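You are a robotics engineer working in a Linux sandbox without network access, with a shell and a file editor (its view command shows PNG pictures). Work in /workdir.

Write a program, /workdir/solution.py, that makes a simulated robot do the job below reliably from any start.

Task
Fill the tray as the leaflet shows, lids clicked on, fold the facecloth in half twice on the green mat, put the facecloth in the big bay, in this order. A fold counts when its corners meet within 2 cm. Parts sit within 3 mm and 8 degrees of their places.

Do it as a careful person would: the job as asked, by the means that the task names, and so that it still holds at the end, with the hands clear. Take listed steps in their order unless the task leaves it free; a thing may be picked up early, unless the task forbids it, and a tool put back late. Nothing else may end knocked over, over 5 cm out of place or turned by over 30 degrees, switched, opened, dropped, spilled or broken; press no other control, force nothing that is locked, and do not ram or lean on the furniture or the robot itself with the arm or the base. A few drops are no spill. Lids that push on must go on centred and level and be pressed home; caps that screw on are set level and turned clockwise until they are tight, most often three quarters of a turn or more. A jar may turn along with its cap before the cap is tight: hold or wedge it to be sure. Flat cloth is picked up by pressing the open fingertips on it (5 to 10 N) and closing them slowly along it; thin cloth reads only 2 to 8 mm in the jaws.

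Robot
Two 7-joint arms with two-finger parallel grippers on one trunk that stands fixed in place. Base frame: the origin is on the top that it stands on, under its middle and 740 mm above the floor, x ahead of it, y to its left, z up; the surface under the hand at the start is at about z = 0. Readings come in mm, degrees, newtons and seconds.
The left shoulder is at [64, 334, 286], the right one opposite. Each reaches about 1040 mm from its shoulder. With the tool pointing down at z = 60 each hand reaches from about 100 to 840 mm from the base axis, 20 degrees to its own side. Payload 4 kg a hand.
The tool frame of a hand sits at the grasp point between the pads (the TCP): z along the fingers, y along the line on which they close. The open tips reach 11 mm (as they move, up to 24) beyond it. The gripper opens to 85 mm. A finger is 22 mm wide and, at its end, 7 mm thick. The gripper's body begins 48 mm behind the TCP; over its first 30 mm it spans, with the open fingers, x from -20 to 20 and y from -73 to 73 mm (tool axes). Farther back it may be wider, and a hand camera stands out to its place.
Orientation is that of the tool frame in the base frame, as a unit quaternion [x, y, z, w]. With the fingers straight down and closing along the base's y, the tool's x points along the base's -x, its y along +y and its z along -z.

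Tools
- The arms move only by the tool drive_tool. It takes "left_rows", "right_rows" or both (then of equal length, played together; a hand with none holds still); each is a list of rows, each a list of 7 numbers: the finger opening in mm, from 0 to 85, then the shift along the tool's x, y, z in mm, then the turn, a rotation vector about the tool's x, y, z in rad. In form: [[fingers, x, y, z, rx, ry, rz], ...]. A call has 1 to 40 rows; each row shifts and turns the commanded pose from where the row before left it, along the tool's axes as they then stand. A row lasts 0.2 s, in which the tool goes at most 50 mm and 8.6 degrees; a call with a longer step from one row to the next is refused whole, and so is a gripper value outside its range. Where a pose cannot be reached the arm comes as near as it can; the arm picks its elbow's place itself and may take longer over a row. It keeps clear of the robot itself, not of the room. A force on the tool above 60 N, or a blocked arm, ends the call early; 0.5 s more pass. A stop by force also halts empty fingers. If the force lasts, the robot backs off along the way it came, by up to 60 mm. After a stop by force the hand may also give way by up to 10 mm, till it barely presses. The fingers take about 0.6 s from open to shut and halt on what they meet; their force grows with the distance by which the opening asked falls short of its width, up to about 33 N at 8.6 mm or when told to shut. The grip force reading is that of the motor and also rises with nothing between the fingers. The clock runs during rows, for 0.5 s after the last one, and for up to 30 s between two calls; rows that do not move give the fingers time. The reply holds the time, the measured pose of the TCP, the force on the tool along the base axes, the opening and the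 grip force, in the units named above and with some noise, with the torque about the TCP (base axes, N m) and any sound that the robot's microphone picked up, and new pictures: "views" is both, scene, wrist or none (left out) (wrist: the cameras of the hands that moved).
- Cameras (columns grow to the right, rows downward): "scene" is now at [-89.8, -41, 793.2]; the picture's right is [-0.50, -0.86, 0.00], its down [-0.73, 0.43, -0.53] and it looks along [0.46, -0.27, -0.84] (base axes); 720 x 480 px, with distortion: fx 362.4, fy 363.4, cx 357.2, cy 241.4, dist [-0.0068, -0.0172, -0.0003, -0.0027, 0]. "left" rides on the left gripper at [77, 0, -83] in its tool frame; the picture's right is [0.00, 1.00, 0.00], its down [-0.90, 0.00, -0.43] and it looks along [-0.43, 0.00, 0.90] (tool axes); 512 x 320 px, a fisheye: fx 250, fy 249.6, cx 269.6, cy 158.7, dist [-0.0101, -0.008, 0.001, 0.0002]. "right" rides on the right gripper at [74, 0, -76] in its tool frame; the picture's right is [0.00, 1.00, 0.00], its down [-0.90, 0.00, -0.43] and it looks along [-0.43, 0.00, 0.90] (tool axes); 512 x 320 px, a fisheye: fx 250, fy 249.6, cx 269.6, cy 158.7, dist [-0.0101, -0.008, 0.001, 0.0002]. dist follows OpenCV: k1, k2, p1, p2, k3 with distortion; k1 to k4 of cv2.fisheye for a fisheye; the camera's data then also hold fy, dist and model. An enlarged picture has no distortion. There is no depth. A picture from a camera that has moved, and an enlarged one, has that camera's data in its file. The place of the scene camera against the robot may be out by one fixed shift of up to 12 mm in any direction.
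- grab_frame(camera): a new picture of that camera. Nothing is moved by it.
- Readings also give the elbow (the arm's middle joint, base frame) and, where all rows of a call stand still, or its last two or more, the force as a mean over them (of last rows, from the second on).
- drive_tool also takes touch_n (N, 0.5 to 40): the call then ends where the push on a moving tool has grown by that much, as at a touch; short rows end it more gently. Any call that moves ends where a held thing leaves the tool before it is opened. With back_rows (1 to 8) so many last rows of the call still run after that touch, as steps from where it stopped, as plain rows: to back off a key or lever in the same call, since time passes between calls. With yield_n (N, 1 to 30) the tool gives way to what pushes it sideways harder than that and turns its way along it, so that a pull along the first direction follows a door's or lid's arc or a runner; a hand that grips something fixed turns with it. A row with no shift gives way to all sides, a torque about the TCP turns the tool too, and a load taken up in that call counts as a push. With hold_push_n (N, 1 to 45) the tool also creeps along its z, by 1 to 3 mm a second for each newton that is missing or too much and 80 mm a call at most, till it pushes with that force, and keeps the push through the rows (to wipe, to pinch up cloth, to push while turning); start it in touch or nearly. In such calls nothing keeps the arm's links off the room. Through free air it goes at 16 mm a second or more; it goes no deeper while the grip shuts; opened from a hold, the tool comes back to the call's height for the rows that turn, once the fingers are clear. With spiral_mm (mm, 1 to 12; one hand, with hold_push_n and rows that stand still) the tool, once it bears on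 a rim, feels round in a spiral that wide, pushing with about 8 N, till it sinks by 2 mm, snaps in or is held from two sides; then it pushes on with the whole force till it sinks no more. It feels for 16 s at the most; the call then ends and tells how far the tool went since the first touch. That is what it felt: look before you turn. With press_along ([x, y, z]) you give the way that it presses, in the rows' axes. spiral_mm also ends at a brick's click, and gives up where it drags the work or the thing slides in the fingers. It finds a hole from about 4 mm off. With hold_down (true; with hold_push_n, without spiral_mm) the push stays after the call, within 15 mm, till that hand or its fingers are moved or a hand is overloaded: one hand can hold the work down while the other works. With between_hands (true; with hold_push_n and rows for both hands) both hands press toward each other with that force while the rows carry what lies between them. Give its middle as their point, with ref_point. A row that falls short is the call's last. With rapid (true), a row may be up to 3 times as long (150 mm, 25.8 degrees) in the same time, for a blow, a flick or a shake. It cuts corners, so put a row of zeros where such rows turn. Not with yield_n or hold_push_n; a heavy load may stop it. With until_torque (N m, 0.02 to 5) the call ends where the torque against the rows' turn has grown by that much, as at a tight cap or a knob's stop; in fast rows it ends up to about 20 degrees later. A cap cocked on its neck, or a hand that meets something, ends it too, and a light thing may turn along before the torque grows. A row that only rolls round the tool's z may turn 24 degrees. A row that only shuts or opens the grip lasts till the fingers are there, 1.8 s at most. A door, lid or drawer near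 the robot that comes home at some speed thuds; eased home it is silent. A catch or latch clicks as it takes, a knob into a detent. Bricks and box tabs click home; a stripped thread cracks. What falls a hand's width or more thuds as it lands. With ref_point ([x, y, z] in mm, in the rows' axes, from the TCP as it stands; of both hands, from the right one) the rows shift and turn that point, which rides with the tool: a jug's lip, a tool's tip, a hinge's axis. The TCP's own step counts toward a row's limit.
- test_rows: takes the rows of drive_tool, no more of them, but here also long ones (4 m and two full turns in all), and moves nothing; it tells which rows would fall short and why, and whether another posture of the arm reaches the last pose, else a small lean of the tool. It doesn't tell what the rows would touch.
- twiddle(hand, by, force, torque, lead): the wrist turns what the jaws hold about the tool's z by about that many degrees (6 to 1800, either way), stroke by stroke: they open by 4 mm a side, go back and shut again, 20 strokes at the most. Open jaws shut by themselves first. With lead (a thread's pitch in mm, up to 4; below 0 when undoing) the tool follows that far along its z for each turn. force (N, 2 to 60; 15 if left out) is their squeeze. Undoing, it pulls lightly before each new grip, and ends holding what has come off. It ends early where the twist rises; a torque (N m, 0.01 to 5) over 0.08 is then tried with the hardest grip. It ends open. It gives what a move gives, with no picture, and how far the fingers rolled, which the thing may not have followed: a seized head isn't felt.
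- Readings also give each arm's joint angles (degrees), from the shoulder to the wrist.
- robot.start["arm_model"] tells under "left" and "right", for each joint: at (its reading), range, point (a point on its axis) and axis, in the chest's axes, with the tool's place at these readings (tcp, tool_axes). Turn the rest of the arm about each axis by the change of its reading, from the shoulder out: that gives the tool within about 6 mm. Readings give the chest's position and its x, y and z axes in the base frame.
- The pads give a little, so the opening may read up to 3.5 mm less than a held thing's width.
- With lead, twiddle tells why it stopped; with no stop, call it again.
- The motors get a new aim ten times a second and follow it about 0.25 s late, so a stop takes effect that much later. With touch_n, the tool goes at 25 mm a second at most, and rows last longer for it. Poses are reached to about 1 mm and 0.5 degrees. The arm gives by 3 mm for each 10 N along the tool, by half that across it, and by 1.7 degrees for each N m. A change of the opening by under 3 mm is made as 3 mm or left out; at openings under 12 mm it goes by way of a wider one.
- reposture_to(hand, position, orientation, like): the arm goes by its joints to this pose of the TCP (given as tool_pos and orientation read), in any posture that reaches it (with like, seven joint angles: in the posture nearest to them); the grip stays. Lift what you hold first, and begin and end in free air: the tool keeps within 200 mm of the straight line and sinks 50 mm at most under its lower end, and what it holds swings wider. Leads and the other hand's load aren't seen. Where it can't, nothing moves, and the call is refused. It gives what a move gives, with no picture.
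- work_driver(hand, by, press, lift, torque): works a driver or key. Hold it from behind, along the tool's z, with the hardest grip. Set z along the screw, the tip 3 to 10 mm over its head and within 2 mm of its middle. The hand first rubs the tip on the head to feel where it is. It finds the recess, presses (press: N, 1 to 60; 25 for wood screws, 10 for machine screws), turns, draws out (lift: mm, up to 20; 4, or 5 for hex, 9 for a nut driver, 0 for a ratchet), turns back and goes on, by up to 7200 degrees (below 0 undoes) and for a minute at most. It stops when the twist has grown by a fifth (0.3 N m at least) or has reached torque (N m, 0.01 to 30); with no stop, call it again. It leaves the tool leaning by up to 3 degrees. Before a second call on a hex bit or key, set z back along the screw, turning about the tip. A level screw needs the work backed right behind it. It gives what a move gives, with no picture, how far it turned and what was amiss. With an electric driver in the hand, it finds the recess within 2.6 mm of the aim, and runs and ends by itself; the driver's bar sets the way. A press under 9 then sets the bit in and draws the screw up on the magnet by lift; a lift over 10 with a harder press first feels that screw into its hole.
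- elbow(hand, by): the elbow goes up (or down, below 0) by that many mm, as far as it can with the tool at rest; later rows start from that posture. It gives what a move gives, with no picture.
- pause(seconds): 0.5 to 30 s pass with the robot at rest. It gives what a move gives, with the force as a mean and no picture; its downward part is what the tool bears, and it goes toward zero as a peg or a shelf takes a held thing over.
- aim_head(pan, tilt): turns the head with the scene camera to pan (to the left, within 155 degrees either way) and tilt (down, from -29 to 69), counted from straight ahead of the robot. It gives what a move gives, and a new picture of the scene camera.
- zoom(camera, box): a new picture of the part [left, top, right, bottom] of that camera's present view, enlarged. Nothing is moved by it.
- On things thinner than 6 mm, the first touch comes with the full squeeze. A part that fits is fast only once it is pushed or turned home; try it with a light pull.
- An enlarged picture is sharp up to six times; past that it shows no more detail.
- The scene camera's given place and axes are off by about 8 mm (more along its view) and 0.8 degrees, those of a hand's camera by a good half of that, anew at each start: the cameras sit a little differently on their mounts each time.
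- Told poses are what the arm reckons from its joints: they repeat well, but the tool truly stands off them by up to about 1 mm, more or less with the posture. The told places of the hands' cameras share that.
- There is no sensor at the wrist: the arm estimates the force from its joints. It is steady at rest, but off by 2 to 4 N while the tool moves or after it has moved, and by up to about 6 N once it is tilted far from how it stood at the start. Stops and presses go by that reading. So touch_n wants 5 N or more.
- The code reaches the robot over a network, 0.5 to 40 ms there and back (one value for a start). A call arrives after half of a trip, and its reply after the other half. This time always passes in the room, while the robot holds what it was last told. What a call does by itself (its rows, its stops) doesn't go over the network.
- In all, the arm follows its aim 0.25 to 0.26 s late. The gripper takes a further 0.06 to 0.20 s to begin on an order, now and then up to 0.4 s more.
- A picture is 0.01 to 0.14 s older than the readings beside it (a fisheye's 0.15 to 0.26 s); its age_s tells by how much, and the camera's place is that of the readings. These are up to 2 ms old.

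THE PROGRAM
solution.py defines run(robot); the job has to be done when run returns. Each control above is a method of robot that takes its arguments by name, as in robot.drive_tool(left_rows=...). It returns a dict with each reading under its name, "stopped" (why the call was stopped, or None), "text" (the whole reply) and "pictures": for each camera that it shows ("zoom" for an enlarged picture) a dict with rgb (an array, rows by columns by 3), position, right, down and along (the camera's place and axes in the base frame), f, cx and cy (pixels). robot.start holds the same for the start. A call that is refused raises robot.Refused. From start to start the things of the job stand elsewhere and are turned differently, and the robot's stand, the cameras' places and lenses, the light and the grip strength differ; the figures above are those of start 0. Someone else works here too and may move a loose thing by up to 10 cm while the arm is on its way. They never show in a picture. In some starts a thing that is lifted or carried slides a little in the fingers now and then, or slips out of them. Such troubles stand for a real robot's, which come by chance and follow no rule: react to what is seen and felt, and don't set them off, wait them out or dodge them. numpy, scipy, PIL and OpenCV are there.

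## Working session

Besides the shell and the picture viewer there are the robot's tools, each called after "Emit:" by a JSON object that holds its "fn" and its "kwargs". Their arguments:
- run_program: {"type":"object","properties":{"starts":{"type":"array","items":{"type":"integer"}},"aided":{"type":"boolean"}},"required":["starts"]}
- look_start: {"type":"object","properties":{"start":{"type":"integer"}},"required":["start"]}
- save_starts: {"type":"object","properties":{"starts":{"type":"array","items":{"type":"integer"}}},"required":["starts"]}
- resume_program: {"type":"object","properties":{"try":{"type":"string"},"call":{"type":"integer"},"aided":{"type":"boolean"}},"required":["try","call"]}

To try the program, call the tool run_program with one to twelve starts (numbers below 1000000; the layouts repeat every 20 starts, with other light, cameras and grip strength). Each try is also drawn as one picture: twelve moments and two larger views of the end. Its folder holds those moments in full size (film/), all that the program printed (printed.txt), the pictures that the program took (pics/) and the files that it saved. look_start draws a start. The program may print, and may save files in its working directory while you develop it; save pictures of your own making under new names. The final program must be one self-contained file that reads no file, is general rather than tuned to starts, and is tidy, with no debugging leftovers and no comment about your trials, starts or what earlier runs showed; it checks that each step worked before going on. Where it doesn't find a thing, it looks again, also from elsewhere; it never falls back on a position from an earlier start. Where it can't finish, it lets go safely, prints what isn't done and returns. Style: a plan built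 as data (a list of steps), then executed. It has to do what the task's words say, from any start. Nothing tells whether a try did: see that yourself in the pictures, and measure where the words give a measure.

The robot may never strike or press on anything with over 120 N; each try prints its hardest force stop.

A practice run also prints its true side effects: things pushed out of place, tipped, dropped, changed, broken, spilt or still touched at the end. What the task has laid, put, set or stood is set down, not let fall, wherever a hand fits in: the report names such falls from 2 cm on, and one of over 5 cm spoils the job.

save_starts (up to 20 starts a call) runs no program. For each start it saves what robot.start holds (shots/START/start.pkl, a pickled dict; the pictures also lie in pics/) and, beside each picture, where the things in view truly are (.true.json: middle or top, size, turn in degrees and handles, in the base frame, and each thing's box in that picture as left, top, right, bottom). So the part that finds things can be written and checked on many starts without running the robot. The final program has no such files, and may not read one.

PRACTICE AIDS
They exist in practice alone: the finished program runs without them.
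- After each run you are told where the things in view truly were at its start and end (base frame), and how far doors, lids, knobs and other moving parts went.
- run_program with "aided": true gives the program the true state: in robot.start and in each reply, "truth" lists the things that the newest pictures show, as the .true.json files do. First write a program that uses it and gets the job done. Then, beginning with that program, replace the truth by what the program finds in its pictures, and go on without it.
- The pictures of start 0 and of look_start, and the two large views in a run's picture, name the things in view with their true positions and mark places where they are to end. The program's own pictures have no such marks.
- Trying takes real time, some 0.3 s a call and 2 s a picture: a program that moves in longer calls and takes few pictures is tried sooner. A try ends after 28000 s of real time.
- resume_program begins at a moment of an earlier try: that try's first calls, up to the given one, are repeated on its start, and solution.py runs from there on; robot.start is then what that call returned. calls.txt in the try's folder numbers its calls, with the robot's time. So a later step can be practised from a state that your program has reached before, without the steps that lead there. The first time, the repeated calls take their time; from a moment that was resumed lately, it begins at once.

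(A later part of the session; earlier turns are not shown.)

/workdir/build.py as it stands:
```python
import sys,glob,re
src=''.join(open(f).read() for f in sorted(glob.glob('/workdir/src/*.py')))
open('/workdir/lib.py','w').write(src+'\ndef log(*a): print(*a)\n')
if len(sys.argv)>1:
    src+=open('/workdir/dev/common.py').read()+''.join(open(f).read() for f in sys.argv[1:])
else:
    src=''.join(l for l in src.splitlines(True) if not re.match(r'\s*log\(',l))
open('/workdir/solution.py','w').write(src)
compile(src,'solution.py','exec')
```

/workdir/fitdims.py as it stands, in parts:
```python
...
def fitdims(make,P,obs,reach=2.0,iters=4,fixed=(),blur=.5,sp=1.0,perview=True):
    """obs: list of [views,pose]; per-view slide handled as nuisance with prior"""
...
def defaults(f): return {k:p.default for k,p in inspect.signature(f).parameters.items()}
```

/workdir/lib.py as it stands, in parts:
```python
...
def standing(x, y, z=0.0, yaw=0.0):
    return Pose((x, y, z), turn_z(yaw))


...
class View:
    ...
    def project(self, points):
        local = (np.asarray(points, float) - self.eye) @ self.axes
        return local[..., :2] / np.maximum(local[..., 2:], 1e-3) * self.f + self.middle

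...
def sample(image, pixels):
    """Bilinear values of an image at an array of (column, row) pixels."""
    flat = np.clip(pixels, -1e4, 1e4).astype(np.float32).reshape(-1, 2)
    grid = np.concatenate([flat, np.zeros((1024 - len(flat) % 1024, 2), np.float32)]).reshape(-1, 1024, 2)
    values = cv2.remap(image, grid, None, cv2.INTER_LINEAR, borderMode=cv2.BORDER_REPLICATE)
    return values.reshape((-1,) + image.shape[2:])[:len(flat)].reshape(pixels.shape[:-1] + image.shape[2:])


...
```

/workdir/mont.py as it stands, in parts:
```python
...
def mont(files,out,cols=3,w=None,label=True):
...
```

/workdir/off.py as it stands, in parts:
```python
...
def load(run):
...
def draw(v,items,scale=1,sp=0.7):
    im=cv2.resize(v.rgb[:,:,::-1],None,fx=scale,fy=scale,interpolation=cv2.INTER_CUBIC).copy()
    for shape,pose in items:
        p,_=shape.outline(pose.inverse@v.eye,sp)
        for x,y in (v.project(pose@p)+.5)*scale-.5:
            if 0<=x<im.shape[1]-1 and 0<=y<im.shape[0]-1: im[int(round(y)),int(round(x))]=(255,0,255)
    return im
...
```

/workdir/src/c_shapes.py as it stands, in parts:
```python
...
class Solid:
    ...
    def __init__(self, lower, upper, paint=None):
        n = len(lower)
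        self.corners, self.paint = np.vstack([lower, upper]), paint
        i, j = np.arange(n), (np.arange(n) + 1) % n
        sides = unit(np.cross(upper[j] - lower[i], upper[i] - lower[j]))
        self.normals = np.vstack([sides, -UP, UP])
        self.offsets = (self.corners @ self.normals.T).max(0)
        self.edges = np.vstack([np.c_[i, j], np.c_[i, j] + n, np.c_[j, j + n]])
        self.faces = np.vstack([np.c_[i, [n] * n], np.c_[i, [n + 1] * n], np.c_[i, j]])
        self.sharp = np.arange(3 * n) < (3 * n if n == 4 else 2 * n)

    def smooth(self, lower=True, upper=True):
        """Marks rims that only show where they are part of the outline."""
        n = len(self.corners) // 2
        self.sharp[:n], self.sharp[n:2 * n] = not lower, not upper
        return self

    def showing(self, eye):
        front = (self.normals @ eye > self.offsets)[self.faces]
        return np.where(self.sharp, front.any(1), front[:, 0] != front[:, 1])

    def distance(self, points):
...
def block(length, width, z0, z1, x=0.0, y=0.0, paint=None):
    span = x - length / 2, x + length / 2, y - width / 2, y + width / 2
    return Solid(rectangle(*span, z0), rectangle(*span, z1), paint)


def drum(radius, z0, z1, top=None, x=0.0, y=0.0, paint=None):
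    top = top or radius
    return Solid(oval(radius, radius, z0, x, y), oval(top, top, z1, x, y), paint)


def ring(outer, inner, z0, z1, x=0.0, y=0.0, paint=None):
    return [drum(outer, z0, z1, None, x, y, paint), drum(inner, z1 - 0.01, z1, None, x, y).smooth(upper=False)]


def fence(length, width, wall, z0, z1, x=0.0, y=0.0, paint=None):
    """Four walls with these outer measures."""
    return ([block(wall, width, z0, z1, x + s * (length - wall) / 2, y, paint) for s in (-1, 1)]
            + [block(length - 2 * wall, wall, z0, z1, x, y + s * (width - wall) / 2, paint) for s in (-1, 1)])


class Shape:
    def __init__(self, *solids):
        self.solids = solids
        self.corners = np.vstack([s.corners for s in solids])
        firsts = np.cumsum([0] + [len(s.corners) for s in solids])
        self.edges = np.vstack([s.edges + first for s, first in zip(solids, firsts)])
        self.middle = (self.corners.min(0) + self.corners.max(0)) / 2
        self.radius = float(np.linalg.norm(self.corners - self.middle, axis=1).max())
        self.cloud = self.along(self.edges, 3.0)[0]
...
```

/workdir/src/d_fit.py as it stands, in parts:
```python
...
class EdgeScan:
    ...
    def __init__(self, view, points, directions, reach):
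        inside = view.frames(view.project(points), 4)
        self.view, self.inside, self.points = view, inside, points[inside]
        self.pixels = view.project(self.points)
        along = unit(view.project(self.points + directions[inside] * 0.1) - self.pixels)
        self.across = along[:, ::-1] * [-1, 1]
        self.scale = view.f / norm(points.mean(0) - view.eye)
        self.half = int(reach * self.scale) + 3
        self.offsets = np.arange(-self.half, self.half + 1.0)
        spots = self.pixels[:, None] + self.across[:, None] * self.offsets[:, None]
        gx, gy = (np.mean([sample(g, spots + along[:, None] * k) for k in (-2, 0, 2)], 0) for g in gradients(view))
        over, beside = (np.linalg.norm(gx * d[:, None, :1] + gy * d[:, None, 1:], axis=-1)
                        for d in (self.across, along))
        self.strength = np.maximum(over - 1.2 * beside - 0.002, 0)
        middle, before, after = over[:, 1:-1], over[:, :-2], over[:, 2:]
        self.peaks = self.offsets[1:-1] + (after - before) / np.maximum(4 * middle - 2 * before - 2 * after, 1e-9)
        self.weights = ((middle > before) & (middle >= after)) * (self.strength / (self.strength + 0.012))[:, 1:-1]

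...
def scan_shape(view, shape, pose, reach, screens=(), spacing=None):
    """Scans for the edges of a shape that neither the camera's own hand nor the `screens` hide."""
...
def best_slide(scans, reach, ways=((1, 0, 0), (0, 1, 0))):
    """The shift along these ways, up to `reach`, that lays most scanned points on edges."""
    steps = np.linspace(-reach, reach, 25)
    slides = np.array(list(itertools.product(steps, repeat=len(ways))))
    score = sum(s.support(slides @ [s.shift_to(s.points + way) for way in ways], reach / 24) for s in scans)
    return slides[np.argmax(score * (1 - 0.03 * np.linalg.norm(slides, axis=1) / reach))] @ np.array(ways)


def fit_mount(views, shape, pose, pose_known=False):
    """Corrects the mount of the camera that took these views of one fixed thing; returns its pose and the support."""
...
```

View /workdir/v/m.png

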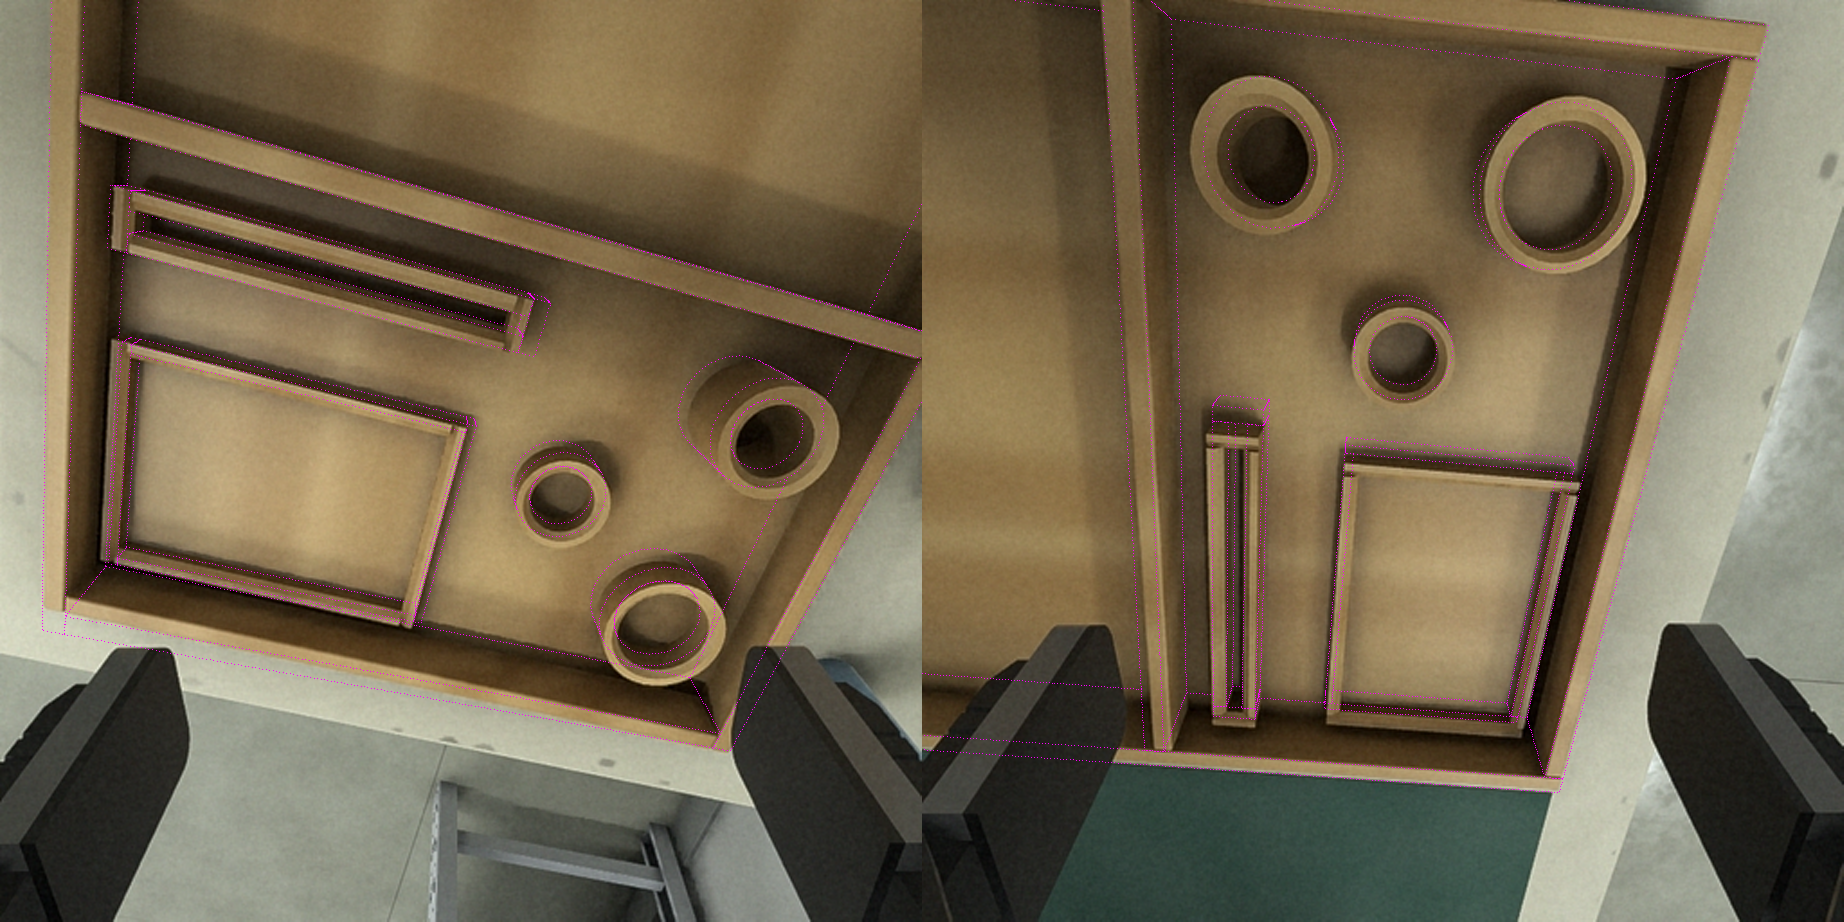

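```bash
cd /workdir; python3 - <<'E'
s=open('src/c_shapes.py').read()
s=s.replace('''    def showing(self, eye):
        front = (self.normals @ eye > self.offsets)[self.faces]
        return np.where(self.sharp, front.any(1), front[:, 0] != front[:, 1])
''','''    def only(self, lower=False, upper=False, sides=False):
        """Keeps the edges that are crisp enough in pictures to measure by."""
        self.crisp = np.repeat([lower, upper, sides], len(self.corners) // 2)
        return self

    def showing(self, eye):
        front = (self.normals @ eye > self.offsets)[self.faces]
        return self.crisp & np.where(self.sharp, front.any(1), front[:, 0] != front[:, 1])
''').replace('''else 2 * n)
''','''else 2 * n)
        self.crisp = np.ones(3 * n, bool)
''').replace('''    return [drum(outer, z0, z1, None, x, y, paint), drum(inner, z1 - 0.01, z1, None, x, y).smooth(upper=False)]''','''    return [drum(outer, z0, z1, None, x, y, paint), drum(inner, z1 - 0.01, z1, None, x, y)]''')
s=s.replace('''class Shape:''','''def tops(solids):
    return [s.only(upper=True) for s in solids]


def faint(solids):
    return [s.only() for s in solids]


class Shape:''')
open('src/c_shapes.py','w').write(s)
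s=open('src/d_fit.py').read()
s=s.replace('- 0.002, 0)','- 0.003, 0)').replace('+ 0.012))','+ 0.03))')
open('src/d_fit.py','w').write(s)
E
python3 build.py dev/e4.py
cat > t1.py <<'E'
from fitdims import *
def tray(w=6,h=34,dy=-37,dw=6,fx=-46,fy=-121,fl=94,fw=66,fh=16,sx=-44,sy=-57.5,sl=102,sw=14,shh=22,ax=72,ay=-66,ao=14.7,ai=9.3,ah=33,bx=30,by=-100,bo=13.1,bi=8.9,bh=19,cx=72,cy=-132,co=18.3,ci=13.5,ch=20,L=210,W=330):
    return Shape(*tops([*fence(L,W,w,8,h),block(198,dw,8,h,y=dy),block(fl,fw,8,fh,fx,fy),block(sl,sw,8,shh,sx,sy),*ring(ao,ai,8,ah,ax,ay),*ring(bo,bi,8,bh,bx,by),*ring(co,ci,8,ch,cx,cy)]))
P=defaults(tray)
runs=[1,2,5,8,9,14]
obs=[[[v for v in load(f'006_start{s}') if v.tag=='tray'],standing(400,-484,0,-45)] for s in runs]
for k in range(6):
    for o in obs:
        t=time.time(); o[1],q=fit_mount(o[0],tray(**P),o[1]); 
        if k==5: print(o[0][0].mount,o[1].at,round(o[1].yaw,2),round(q,2),round(time.time()-t,1), np.array([best_slide([scan_shape(v,tray(**P),o[1],3)],1.2)[:2] for v in o[0]]).ravel())
    P=fitdims(tray,P,obs,iters=3,sp=2,blur=[1,1,.7,.7,.5,.5][k],fixed=('L','W','h'))
pickle.dump({s:o[0][0].mount for s,o in zip(runs,obs)},open('mounts.pkl','wb'))
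mont([draw(v,[(tray(**P),obs[0][1])],1.8,1.) for v in obs[0][0][2:4]],'v/m.png',2)
E
OMP_NUM_THREADS=1 python3 t1.py | tail -8 | tr -d "'"
```

```text
0.651 {w: 5.93, h: 34, dy: -36.14, dw: 6.13, fx: -44.24, fy: -120.26, fl: 91.7, fw: 66.8, fh: 20.96, sx: -44.04, sy: -57.0, sl: 100.66, sw: 14.1, shh: 26.36, ax: 72.08, ay: -66.03, ao: 14.7, ai: 9.24, ah: 39.95, bx: 30.3, by: -99.91, bo: 12.6, bi: 8.87, bh: 23.79, cx: 72.01, cy: -132.42, co: 18.27, ci: 13.18, ch: 16.35, L: 210, W: 330}
[-0.93  6.2   2.66 -0.22 -0.06 -0.01] [ 398.26 -484.45    0.  ] -44.78 0.66 0.3 [ 0.   0.   0.   0.   0.   0.   0.   0.   0.2  0.1 -0.1  0.4]
[-2.17  5.14 -2.43  0.17  0.22  0.14] [ 399.3  -483.87    0.  ] -44.94 0.67 0.3 [0.  0.  0.  0.  0.  0.  0.  0.  0.  0.  0.1 0.2]
[-1.35  7.06 -3.77 -0.09 -0.29 -0.11] [ 398.06 -484.45    0.  ] -44.56 0.65 0.3 [0.  0.  0.  0.  0.  0.  0.2 0.1 0.  0.  0.  0. ]
[ 5.55  2.37 -7.67  0.21 -0.12 -0.15] [ 400.23 -483.88    0.  ] -44.73 0.63 0.3 [-0.2  0.2  0.1  0.2  0.   0.   0.1  0.2  0.2 -0.2  0.   0. ]
[ 2.18 -1.49 -8.65 -0.03 -0.05 -0.06] [ 399.75 -484.71    0.  ] -44.79 0.66 0.3 [ 0.   0.   0.   0.  -0.1 -0.2  0.   0.   0.   0.   0.2  0.1]
[-3.22  6.81 -3.44 -0.57 -0.48 -0.19] [ 399.09 -482.58    0.  ] -44.59 0.63 0.3 [0.  0.  0.  0.  0.  0.  0.  0.  0.3 0.2 0.  0. ]
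0.651 {w: 5.91, h: 34, dy: -36.13, dw: 6.13, fx: -44.25, fy: -120.26, fl: 91.71, fw: 66.81, fh: 20.97, sx: -44.04, sy: -56.99, sl: 100.68, sw: 14.1, shh: 26.37, ax: 72.09, ay: -66.02, ao: 14.7, ai: 9.23, ah: 39.97, bx: 30.27, by: -99.91, bo: 12.66, bi: 8.86, bh: 23.95, cx: 72.02, cy: -132.42, co: 18.28, ci: 13.19, ch: 16.29, L: 210, W: 330}
```

```bash
cd /workdir; sed -i "s/^def tray(.*/def tray(w=6,h=28,dy=-37,dw=6,fx=-46,fy=-120,fl=95,fw=67,fh=15,sx=-44,sy=-57,sl=100.7,sw=14,shh=20,ax=72,ay=-66,ao=14.7,ai=9.3,ah=34,bx=30,by=-100,bo=13.1,bi=8.9,bh=18,cx=72,cy=-132,co=18.3,ci=13.5,ch=20,L=210,W=330):/; s/'W','h'/'W','ah'/" t1.py; OMP_NUM_THREADS=1 python3 t1.py | tail -7 | tr -d "'"
```

```text
[-1.38  4.33  0.76 -0.19  0.23  0.12] [ 398.32 -481.22    0.  ] -44.7 0.34 0.3 [ 0.3  0.2  0.1 -0.3 -0.6  1.1 -1.2  0.6 -0.1  0.4 -1.2  1.2]
[-2.15  2.64  3.26  0.22  0.22  0.14] [ 399.32 -483.89    0.  ] -44.94 0.7 0.4 [ 0.   0.   0.   0.   0.   0.   0.   0.   0.3 -0.1  0.1 -0.2]
[-1.22  4.53  1.95 -0.04 -0.31 -0.12] [ 398.06 -484.47    0.  ] -44.56 0.68 0.3 [0.  0.  0.  0.  0.  0.  0.2 0.1 0.  0.  0.  0. ]
[ 5.7  -0.12 -1.98  0.26 -0.14 -0.17] [ 400.22 -483.88    0.  ] -44.74 0.66 0.3 [-0.2  0.2  0.1  0.2  0.   0.   0.2  0.1  0.1 -0.3  0.   0. ]
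[ 2.28 -3.96 -2.95  0.03 -0.07 -0.07] [ 399.76 -484.72    0.  ] -44.79 0.69 0.3 [ 0.   0.   0.   0.  -0.1 -0.2  0.   0.   0.   0.   0.1  0.2]
[-3.11  4.3   2.25 -0.52 -0.5  -0.21] [ 399.08 -482.57    0.  ] -44.6 0.67 0.3 [0.  0.  0.  0.  0.  0.  0.  0.  0.4 0.1 0.  0. ]
0.627 {w: 5.88, h: 27.56, dy: -36.09, dw: 6.21, fx: -46.86, fy: -120.24, fl: 96.98, fw: 66.72, fh: 15.04, sx: -44.02, sy: -57.04, sl: 100.7, sw: 14.13, shh: 20.05, ax: 72.03, ay: -66.03, ao: 14.7, ai: 9.21, ah: 34, bx: 30.24, by: -99.9, bo: 12.82, bi: 8.82, bh: 18.12, cx: 72.1, cy: -132.01, co: 18.27, ci: 13.27, ch: 21.69, L: 210, W: 330}
```

```bash
cd /workdir; cat > t2.py <<'E'
from fitdims import *
M=pickle.load(open('mounts.pkl','rb'))
poses={2:(399.32,-483.89,-44.94),5:(398.06,-484.47,-44.56),8:(400.22,-483.88,-44.74),9:(399.76,-484.72,-44.79),14:(399.08,-482.57,-44.6)}
O=[]
for s,p in poses.items():
    for v in load(f'006_start{s}'):
        if v.tag=='tray': v.mount[:]=M[s]; O.append((v,standing(p[0],p[1],0,p[2])))
ims=[]
for z in (14,16,18,22):
    xs,ys=np.meshgrid(np.arange(-110,110,.25),np.arange(-45,-160,-.25))
    im=np.mean([sample(v.rgb,v.project(T@np.dstack([xs,ys,xs*0+z]))) for v,T in O],0)[:,:,1]
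    im=np.clip((im-40)*2.4,0,255).astype(np.uint8); im=cv2.cvtColor(im,8)
    for x in range(-100,101,10): cv2.line(im,((x+110)*4,0),((x+110)*4,8),(255,255,0),1)
    cv2.putText(im,str(z),(440,30),0,.8,(0,255,255)); ims.append(im)
mont(ims,'v/m.png',2)
# sweep: strongest signed edges
def sweep(name,f,rs):
    res=[]
    for z in np.arange(12,36,.25):
        pr=np.mean([sample(v.rgb[:,:,1].astype(np.float32),v.project(T@f(rs,z))).mean(0) for v,T in O],0)
        res.append(np.gradient(pr,rs))
    res=np.array(res); a=np.abs(res); mx=(a==ndimage.maximum_filter(a,(15,15)))
    idx=sorted(zip(*np.nonzero(mx)),key=lambda i:-a[i])[:4]
    print(name,[(round(float(rs[j]),2),12+int(i)*.25,int(res[i,j])) for i,j in idx])
def lx(y0,y1): return lambda rs,z: np.dstack(np.meshgrid(rs,np.linspace(y0,y1,8))+(np.full((8,len(rs)),z),))
def ly(x0,x1): return lambda rs,z: np.dstack(np.meshgrid(rs,np.linspace(x0,x1,8))[::-1]+(np.full((8,len(rs)),z),))
def ci(x,y):
    a=np.linspace(0,6.28,24,endpoint=False)[:,None]
    return lambda rs,z: np.dstack([x+rs*np.cos(a),y+rs*np.sin(a),np.full((24,len(rs)),z)])
R=lambda a,b:np.arange(a,b,.1)
sweep('f left',lx(-140,-100),R(-97,-85));sweep('f right',lx(-140,-100),R(-8,6));sweep('f top',ly(-80,-10),R(-95,-82));sweep('f bot',ly(-80,-10),R(-157,-145))
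sweep('s left',lx(-60,-54),R(-97,-85));sweep('s right',lx(-60,-54),R(-2,10));sweep('s y',ly(-80,-10),R(-68,-46))
sweep('a',ci(72,-66),R(6,18));sweep('b',ci(30,-100),R(6,18));sweep('c',ci(72,-132),R(10,22))
sweep('div',ly(-80,40),R(-44,-28));sweep('wall',ly(-80,40),R(-170,-155));sweep('wl',lx(-140,-80),R(-110,-96));sweep('wr',lx(-140,-80),R(94,110))
E
python3 t2.py
```

```text
f left [(-95.0, 15.25, 75), (-90.8, 13.0, -46), (-97.0, 31.5, -31), (-87.7, 12.0, 25)]
f right [(-0.8, 15.0, -93), (-1.6, 21.5, -29), (-3.0, 15.0, 21), (-4.7, 12.0, 20)]
f top [(-87.0, 15.0, -87), (-91.2, 13.25, 33), (-87.3, 31.25, -30), (-87.4, 35.25, -30)]
f bot [(-153.2, 15.25, 95), (-149.0, 13.0, -43), (-151.0, 15.25, -29), (-148.4, 35.5, 23)]
s left [(-94.1, 20.25, 92), (-89.9, 17.75, -41), (-97.0, 31.0, -24), (-94.9, 33.75, -18)]
s right [(6.2, 20.25, -72), (1.9, 18.0, 43), (4.0, 20.25, 27), (5.1, 27.25, -16)]
s y [(-50.2, 20.25, -91), (-54.4, 18.25, 75), (-61.8, 20.25, -63), (-63.9, 20.25, 44)]
a [(14.5, 34.5, -61), (9.5, 32.25, 61), (11.5, 34.5, 28), (10.8, 21.5, 10)]
b [(9.0, 18.25, 54), (13.0, 20.25, -48), (11.0, 20.25, 33), (15.6, 17.5, 7)]
c [(18.0, 22.5, -89), (13.6, 20.25, 59), (15.6, 22.25, 36), (10.0, 16.25, -3)]
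div [(-39.0, 27.75, 56), (-33.6, 28.5, -41), (-39.5, 21.25, 26), (-38.7, 33.25, 22)]
wall [(-159.1, 28.5, -74), (-159.6, 34.5, -30), (-155.1, 12.0, 18), (-164.8, 13.5, -11)]
wl [(-99.2, 27.75, -66), (-96.1, 12.75, 43), (-102.4, 12.25, -15), (-104.4, 12.0, -13)]
wr [(99.2, 27.75, 45), (105.0, 26.75, -29), (101.0, 24.5, 26), (108.7, 12.75, 12)]
```

```bash
cd /workdir && ls -la && wc -l src/*.py dev/*.py *.py
```

```text
total 132
drwxr-xr-x 10 agent agent  4096 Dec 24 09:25 .
drwxr-xr-x 22 root  root   4096 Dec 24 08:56 ..
drwxr-xr-x  2 agent agent  4096 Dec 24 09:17 __pycache__
-rw-r--r--  1 agent agent   440 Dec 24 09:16 build.py
drwxr-xr-x  2 agent agent  4096 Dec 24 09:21 dev
-rw-r--r--  1 agent agent  3024 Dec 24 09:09 dev0.py
-rw-r--r--  1 agent agent  3867 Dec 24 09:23 fitdims.py
-rw-r--r--  1 agent agent 24507 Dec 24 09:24 lib.py
-rw-r--r--  1 agent agent   867 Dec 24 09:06 mont.py
-rw-r--r--  1 agent agent   602 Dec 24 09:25 mounts.pkl
-rw-r--r--  1 agent agent  1706 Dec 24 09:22 off.py
drwxr-xr-x  2 agent agent  4096 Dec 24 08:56 pics
drwxr-xr-x 18 agent agent  4096 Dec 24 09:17 runs
drwxr-xr-x 22 agent agent  4096 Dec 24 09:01 shots
-rw-r--r--  1 agent agent 27669 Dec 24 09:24 solution.py
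drwxr-xr-x  2 agent agent  4096 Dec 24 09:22 src
drwxr-xr-x  3 agent agent  4096 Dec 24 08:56 start0
-rw-r--r--  1 agent agent  1100 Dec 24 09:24 t1.py
-rw-r--r--  1 agent agent  2189 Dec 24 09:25 t2.py
-rw-r--r--  1 agent agent   180 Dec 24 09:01 truth.py
drwxr-xr-x  2 agent agent  4096 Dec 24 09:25 v
  107 src/a_base.py
  212 src/b_robot.py
  139 src/c_shapes.py
  111 src/d_fit.py
   35 dev/common.py
   23 dev/e1.py
   15 dev/e2.py
   25 dev/e3.py
   23 dev/e4.py
    9 build.py
   55 dev0.py
   57 fitdims.py
  571 lib.py
   17 mont.py
   34 off.py
  627 solution.py
   13 t1.py
   34 t2.py
    6 truth.py
 2113 total
```

```bash
cd /workdir && cat src/a_base.py src/b_robot.py
```

```text
"""Packs a wash set: fills the tray, folds the facecloth twice and lays it in the big bay."""
import functools
import itertools
from dataclasses import dataclass

import cv2
import numpy as np
from scipy import ndimage, optimize
from scipy.spatial.transform import Rotation

UP = np.array([0.0, 0.0, 1.0])


class StepFailed(Exception):
    """A step could not be done, or its check did not pass."""


# ---------------------------------------------------------------- geometry

def unit(v):
    v = np.asarray(v, float)
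    return v / np.maximum(np.linalg.norm(v, axis=-1, keepdims=True), 1e-9)


def norm(v):
    return float(np.linalg.norm(v))


def wrap(angle, period=360.0):
    return (angle + period / 2) % period - period / 2


def heading(v):
    return float(np.degrees(np.arctan2(v[1], v[0])))


def toward(angle):
    return np.array([np.cos(np.radians(angle)), np.sin(np.radians(angle)), 0.0])


def at_height(p, z):
    return np.array([p[0], p[1], z], float)


def turn(vector):
    return Rotation.from_rotvec(vector).as_matrix()


def turn_z(angle):
    return turn(UP * np.radians(angle))


def turn_between(a, b):
    """The rotation vector, in the axes of a, that takes the axes a to the axes b."""
    return Rotation.from_matrix(a.T @ b).as_rotvec()


def hand_axes(facing, lean=0.0, lean_to=0.0):
    """Fingers down with the camera toward `facing`; the wrist then leans by `lean` toward `lean_to`."""
    x = toward(facing)
    down = np.column_stack([x, np.cross(-UP, x), -UP])
    return turn(toward(lean_to + 90) * np.radians(lean)) @ down


def split_axes(axes):
    """A hand's axes as its facing and its lean (a rotation vector)."""
    axis = np.cross(-UP, axes[:, 2])
    lean = unit(axis) * np.arctan2(norm(axis), -axes[2, 2])
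    return heading(turn(-lean) @ axes[:, 0]), lean


class Pose:
    """A place with axes. `pose @ x` takes points or another pose from its frame to the outer one."""

    def __init__(self, at=(0, 0, 0), axes=None):
        self.at = np.array(at, float)
        self.axes = np.eye(3) if axes is None else axes

    def __matmul__(self, other):
        if isinstance(other, Pose):
            return Pose(self @ other.at, self.axes @ other.axes)
        return np.asarray(other, float) @ self.axes.T + self.at

    @property
    def inverse(self):
        return Pose(-self.at @ self.axes, self.axes.T)

    @property
    def yaw(self):
        return heading(self.axes[:, 0])

    @property
    def tilt(self):
        return float(np.degrees(np.arccos(np.clip(self.axes[2, 2], -1, 1))))

    def shifted(self, by):
        return Pose(self.at + by, self.axes)

    def raised(self, by):
        return self.shifted(UP * by)

    def angle_to(self, other):
        return float(np.degrees(norm(turn_between(self.axes, other.axes))))


def standing(x, y, z=0.0, yaw=0.0):
    return Pose((x, y, z), turn_z(yaw))


# ---------------------------------------------------------------- pictures

class View:
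    """An undistorted picture of a hand's camera. Its pose follows that camera's mount correction."""

    def __init__(self, picture, hand):
        self.rgb = np.asarray(picture["rgb"], np.uint8)
        self.f = float(picture["f"])
        self.middle = np.array([picture["cx"], picture["cy"]], float)
        self.told_eye = np.array(picture["position"], float)
        self.told_axes = camera_axes(picture)
        self.mount = hand.mount
        self.tool = Pose(hand.pose.at, self.told_axes @ hand.camera.axes.T)
        self.opening = hand.width

    @property
    def eye(self):
        return self.told_eye + self.told_axes @ self.mount[:3]

    @property
    def axes(self):
        return self.told_axes @ turn(np.radians(self.mount[3:]))

    def project(self, points):
        local = (np.asarray(points, float) - self.eye) @ self.axes
        return local[..., :2] / np.maximum(local[..., 2:], 1e-3) * self.f + self.middle

    def rays(self, pixels):
        flat = (np.asarray(pixels, float) - self.middle) / self.f
        return unit(np.concatenate([flat, np.ones_like(flat[..., :1])], -1) @ self.axes.T)

    def on_level(self, pixels, z):
        rays, eye = self.rays(pixels), self.eye
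        return eye + rays * (z - eye[2]) / np.minimum(rays[..., 2:], -1e-3)

    def frames(self, pixels, border=2):
        size = np.array(self.rgb.shape[1::-1])
        return np.all((pixels >= border) & (pixels <= size - 1 - border), -1)


def camera_axes(picture):
    return Rotation.from_matrix(np.column_stack([picture[k] for k in ("right", "down", "along")])).as_matrix()


def sample(image, pixels):
    """Bilinear values of an image at an array of (column, row) pixels."""
    flat = np.clip(pixels, -1e4, 1e4).astype(np.float32).reshape(-1, 2)
    grid = np.concatenate([flat, np.zeros((1024 - len(flat) % 1024, 2), np.float32)]).reshape(-1, 1024, 2)
    values = cv2.remap(image, grid, None, cv2.INTER_LINEAR, borderMode=cv2.BORDER_REPLICATE)
    return values.reshape((-1,) + image.shape[2:])[:len(flat)].reshape(pixels.shape[:-1] + image.shape[2:])


# ---------------------------------------------------------------- the robot

UPPER_ARM, FOREARM, WRIST_TO_TCP = 421.0, 314.0, 309.5
ROW_TIME = 0.2
FAST, STEADY, SLOW = 230.0, 130.0, 50.0


def tip_reach(opening):
    """How far the fingertips stand beyond the TCP at this opening."""
    return float(np.interp(opening, [0, 20, 40, 60, 85], [24.0, 23.5, 21.7, 18.2, 11.0]))


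class Hand:
    def __init__(self, rig, side):
        self.rig, self.side = rig, side
        start = rig.robot.start
        points = np.array(start["arm_model"][side]["point"]) + start["chest position"]
        self.shoulder = at_height(points[0], points[1][2])
        self.lens = start["pictures"][side]
        self.camera = self.pose.inverse @ Pose(self.lens["position"], camera_axes(self.lens))
        self.mount = np.zeros(6)
        self.fingers = 85.0

    def reading(self, name):
        return np.array(self.rig.readings[f"{self.side}_{name}"], float)

    @property
    def pose(self):
        return Pose(self.reading("tool_pos"), Rotation.from_quat(self.reading("orientation")).as_matrix())

    @property
    def width(self):
        return float(self.reading("width"))

    @property
    def force(self):
        return self.reading("ft_force")

    def outward(self, point):
        return heading(np.asarray(point) - self.shoulder)

    def roll(self, pose):
        """How far the camera is turned from facing away from the shoulder; the wrist ends near 175."""
        return wrap(split_axes(pose.axes)[0] - self.outward(pose @ [0, 0, -WRIST_TO_TCP]))

    def slack(self, pose):
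        """The least room, in mm or degrees, that the joints have at this pose with the elbow up."""
        span = pose @ [0, 0, -WRIST_TO_TCP] - self.shoulder
        length = norm(span)
        stretch = min(UPPER_ARM + FOREARM - 6 - length, length - 262)
        if stretch < 0:
            return stretch
        along = span / length
        share = (length ** 2 + UPPER_ARM ** 2 - FOREARM ** 2) / (2 * length)
        elbow = along * share + unit(UP - along * along[2]) * np.sqrt(UPPER_ARM ** 2 - share ** 2)
        bend = np.degrees(np.arccos(np.clip(unit(span - elbow) @ pose.axes[:, 2], -1, 1)))
        return min(stretch, 114 - bend, bend - 12, 150 - abs(self.roll(pose)))

    def leaned(self, point, facing, room=8):
        """The most upright pose at this point that the arm reaches with some room."""
        poses = [Pose(point, hand_axes(facing, sign * lean, self.outward(point)))
                 for lean in range(0, 61, 3) for sign in (-1, 1)]
        return next((p for p in poses if self.slack(p) >= room), None) or max(poses, key=self.slack)

    def between(self, start, goal):
        """The straight way between two poses as a function of the share gone, and its turn in degrees."""
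        (facing, lean), (goal_facing, goal_lean) = split_axes(start.axes), split_axes(goal.axes)
        rolled = self.roll(goal) - self.roll(start)
        swing = rolled + wrap(goal_facing - facing - rolled)

        def pose_at(share):
            return Pose(start.at + (goal.at - start.at) * share,
                        turn(lean + (goal_lean - lean) * share) @ hand_axes(facing + swing * share))
        return pose_at, abs(swing) * 0.3 + np.hypot(swing * 0.7, np.degrees(norm(goal_lean - lean)))

    def move(self, *poses, speed=FAST, fingers=None, rest=0, **options):
        if fingers is not None:
            self.fingers = float(np.clip(fingers, 0, 85))
        return self.rig.move({self: poses}, speed, rest, **options)

    def shift(self, by, **options):
        return self.move(self.pose.shifted(by), **options)

    def settle_at(self, pose, within=0.35):
        """Goes to a pose nearby and takes out what is left of the error."""
        for _ in range(3):
            if norm(self.pose.at - pose.at) < within and self.pose.angle_to(pose) < 0.4:
                break
            self.move(pose, speed=SLOW, rest=1)

    def set_fingers(self, opening, rows=1, rest=1, **options):
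        steps = list(np.linspace(min(self.width, 85), opening, rows + 1)[1:]) + [opening] * rest
        self.fingers = float(opening)
        return self.rig.drive({self: [[w, 0, 0, 0, 0, 0, 0] for w in np.clip(steps, 0, 85)]}, **options)

    def stay(self, rows, **options):
        return self.rig.drive({self: [[self.fingers, 0, 0, 0, 0, 0, 0]] * rows}, **options)

    def look(self, point=None, radius=None):
        """An enlarged picture around a point, or a wide one of all that lies before the fingers."""
        height, width = self.lens["rgb"].shape[:2]
        middle, half = np.array([self.lens["cx"], 140.0]), 140.0
        if point is not None:
            local = (self.pose @ self.camera).inverse @ point - self.mount[:3]
            off_axis = np.arctan2(norm(local[:2]), local[2])
            middle = unit(local[:2]) * off_axis * self.lens["f"] + [self.lens["cx"], self.lens["cy"]]
            half = float(np.clip(self.lens["f"] * np.arctan2(radius, norm(local)), 36, 150))
        middle = np.clip(middle, half, [width - half, height - half])
        box = [int(round(v)) for v in (*(middle - half), *(middle + half))]
        return View(self.rig.call("zoom", camera=self.side, box=box)["pictures"]["zoom"], self)


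class Rig:
    """The robot with its latest readings."""

    def __init__(self, robot):
        self.robot = robot
        self.readings = dict(robot.start)
        self.left, self.right = Hand(self, "left"), Hand(self, "right")

    def call(self, name, **arguments):
        try:
            reply = getattr(self.robot, name)(**arguments)
        except self.robot.Refused as refusal:
            raise StepFailed(f"the robot refused {name}: {refusal}") from None
        self.readings.update(reply)
        return reply

    def drive(self, rows, **options):
        """Plays rows for one hand or both; returns the reply of the last call made."""
        for first in range(0, len(next(iter(rows.values()))), 40):
            lists = {f"{hand.side}_rows": np.array(r[first:first + 40], float).tolist() for hand, r in rows.items()}
            reply = self.call("drive_tool", **lists, **options)
            if reply["stopped"]:
                break
        return reply

    def move(self, paths, speed=FAST, rest=0, **options):
        """Takes each hand through its poses, all in step, easing in and out."""
        last = {hand: hand.pose for hand in paths}
        rows = {hand: [] for hand in paths}
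        legs = list(zip(*paths.values()))
        for number, goals in enumerate(legs):
            ways = {hand: hand.between(last[hand], goal) for hand, goal in zip(paths, goals)}
            count = max(max(norm(way(1).at - way(0).at) / (speed * ROW_TIME), angle / np.clip(speed / 20, 3, 7.5))
                        for way, angle in ways.values())
            steps = [1.0] * max(1, int(np.ceil(count)))
            if speed > SLOW and count > 0.6:
                steps = [0.45] * (number == 0) + steps + [0.6, 0.25] * (number == len(legs) - 1)
            for share in np.cumsum(steps) / sum(steps):
                for hand, (way, _) in ways.items():
                    pose = way(share)
                    rows[hand].append([hand.fingers, *(last[hand].inverse @ pose.at),
                                       *turn_between(last[hand].axes, pose.axes)])
                    last[hand] = pose
        for hand in paths:
            rows[hand] += [[hand.fingers, 0, 0, 0, 0, 0, 0]] * rest
        return self.drive(rows, **options)
```

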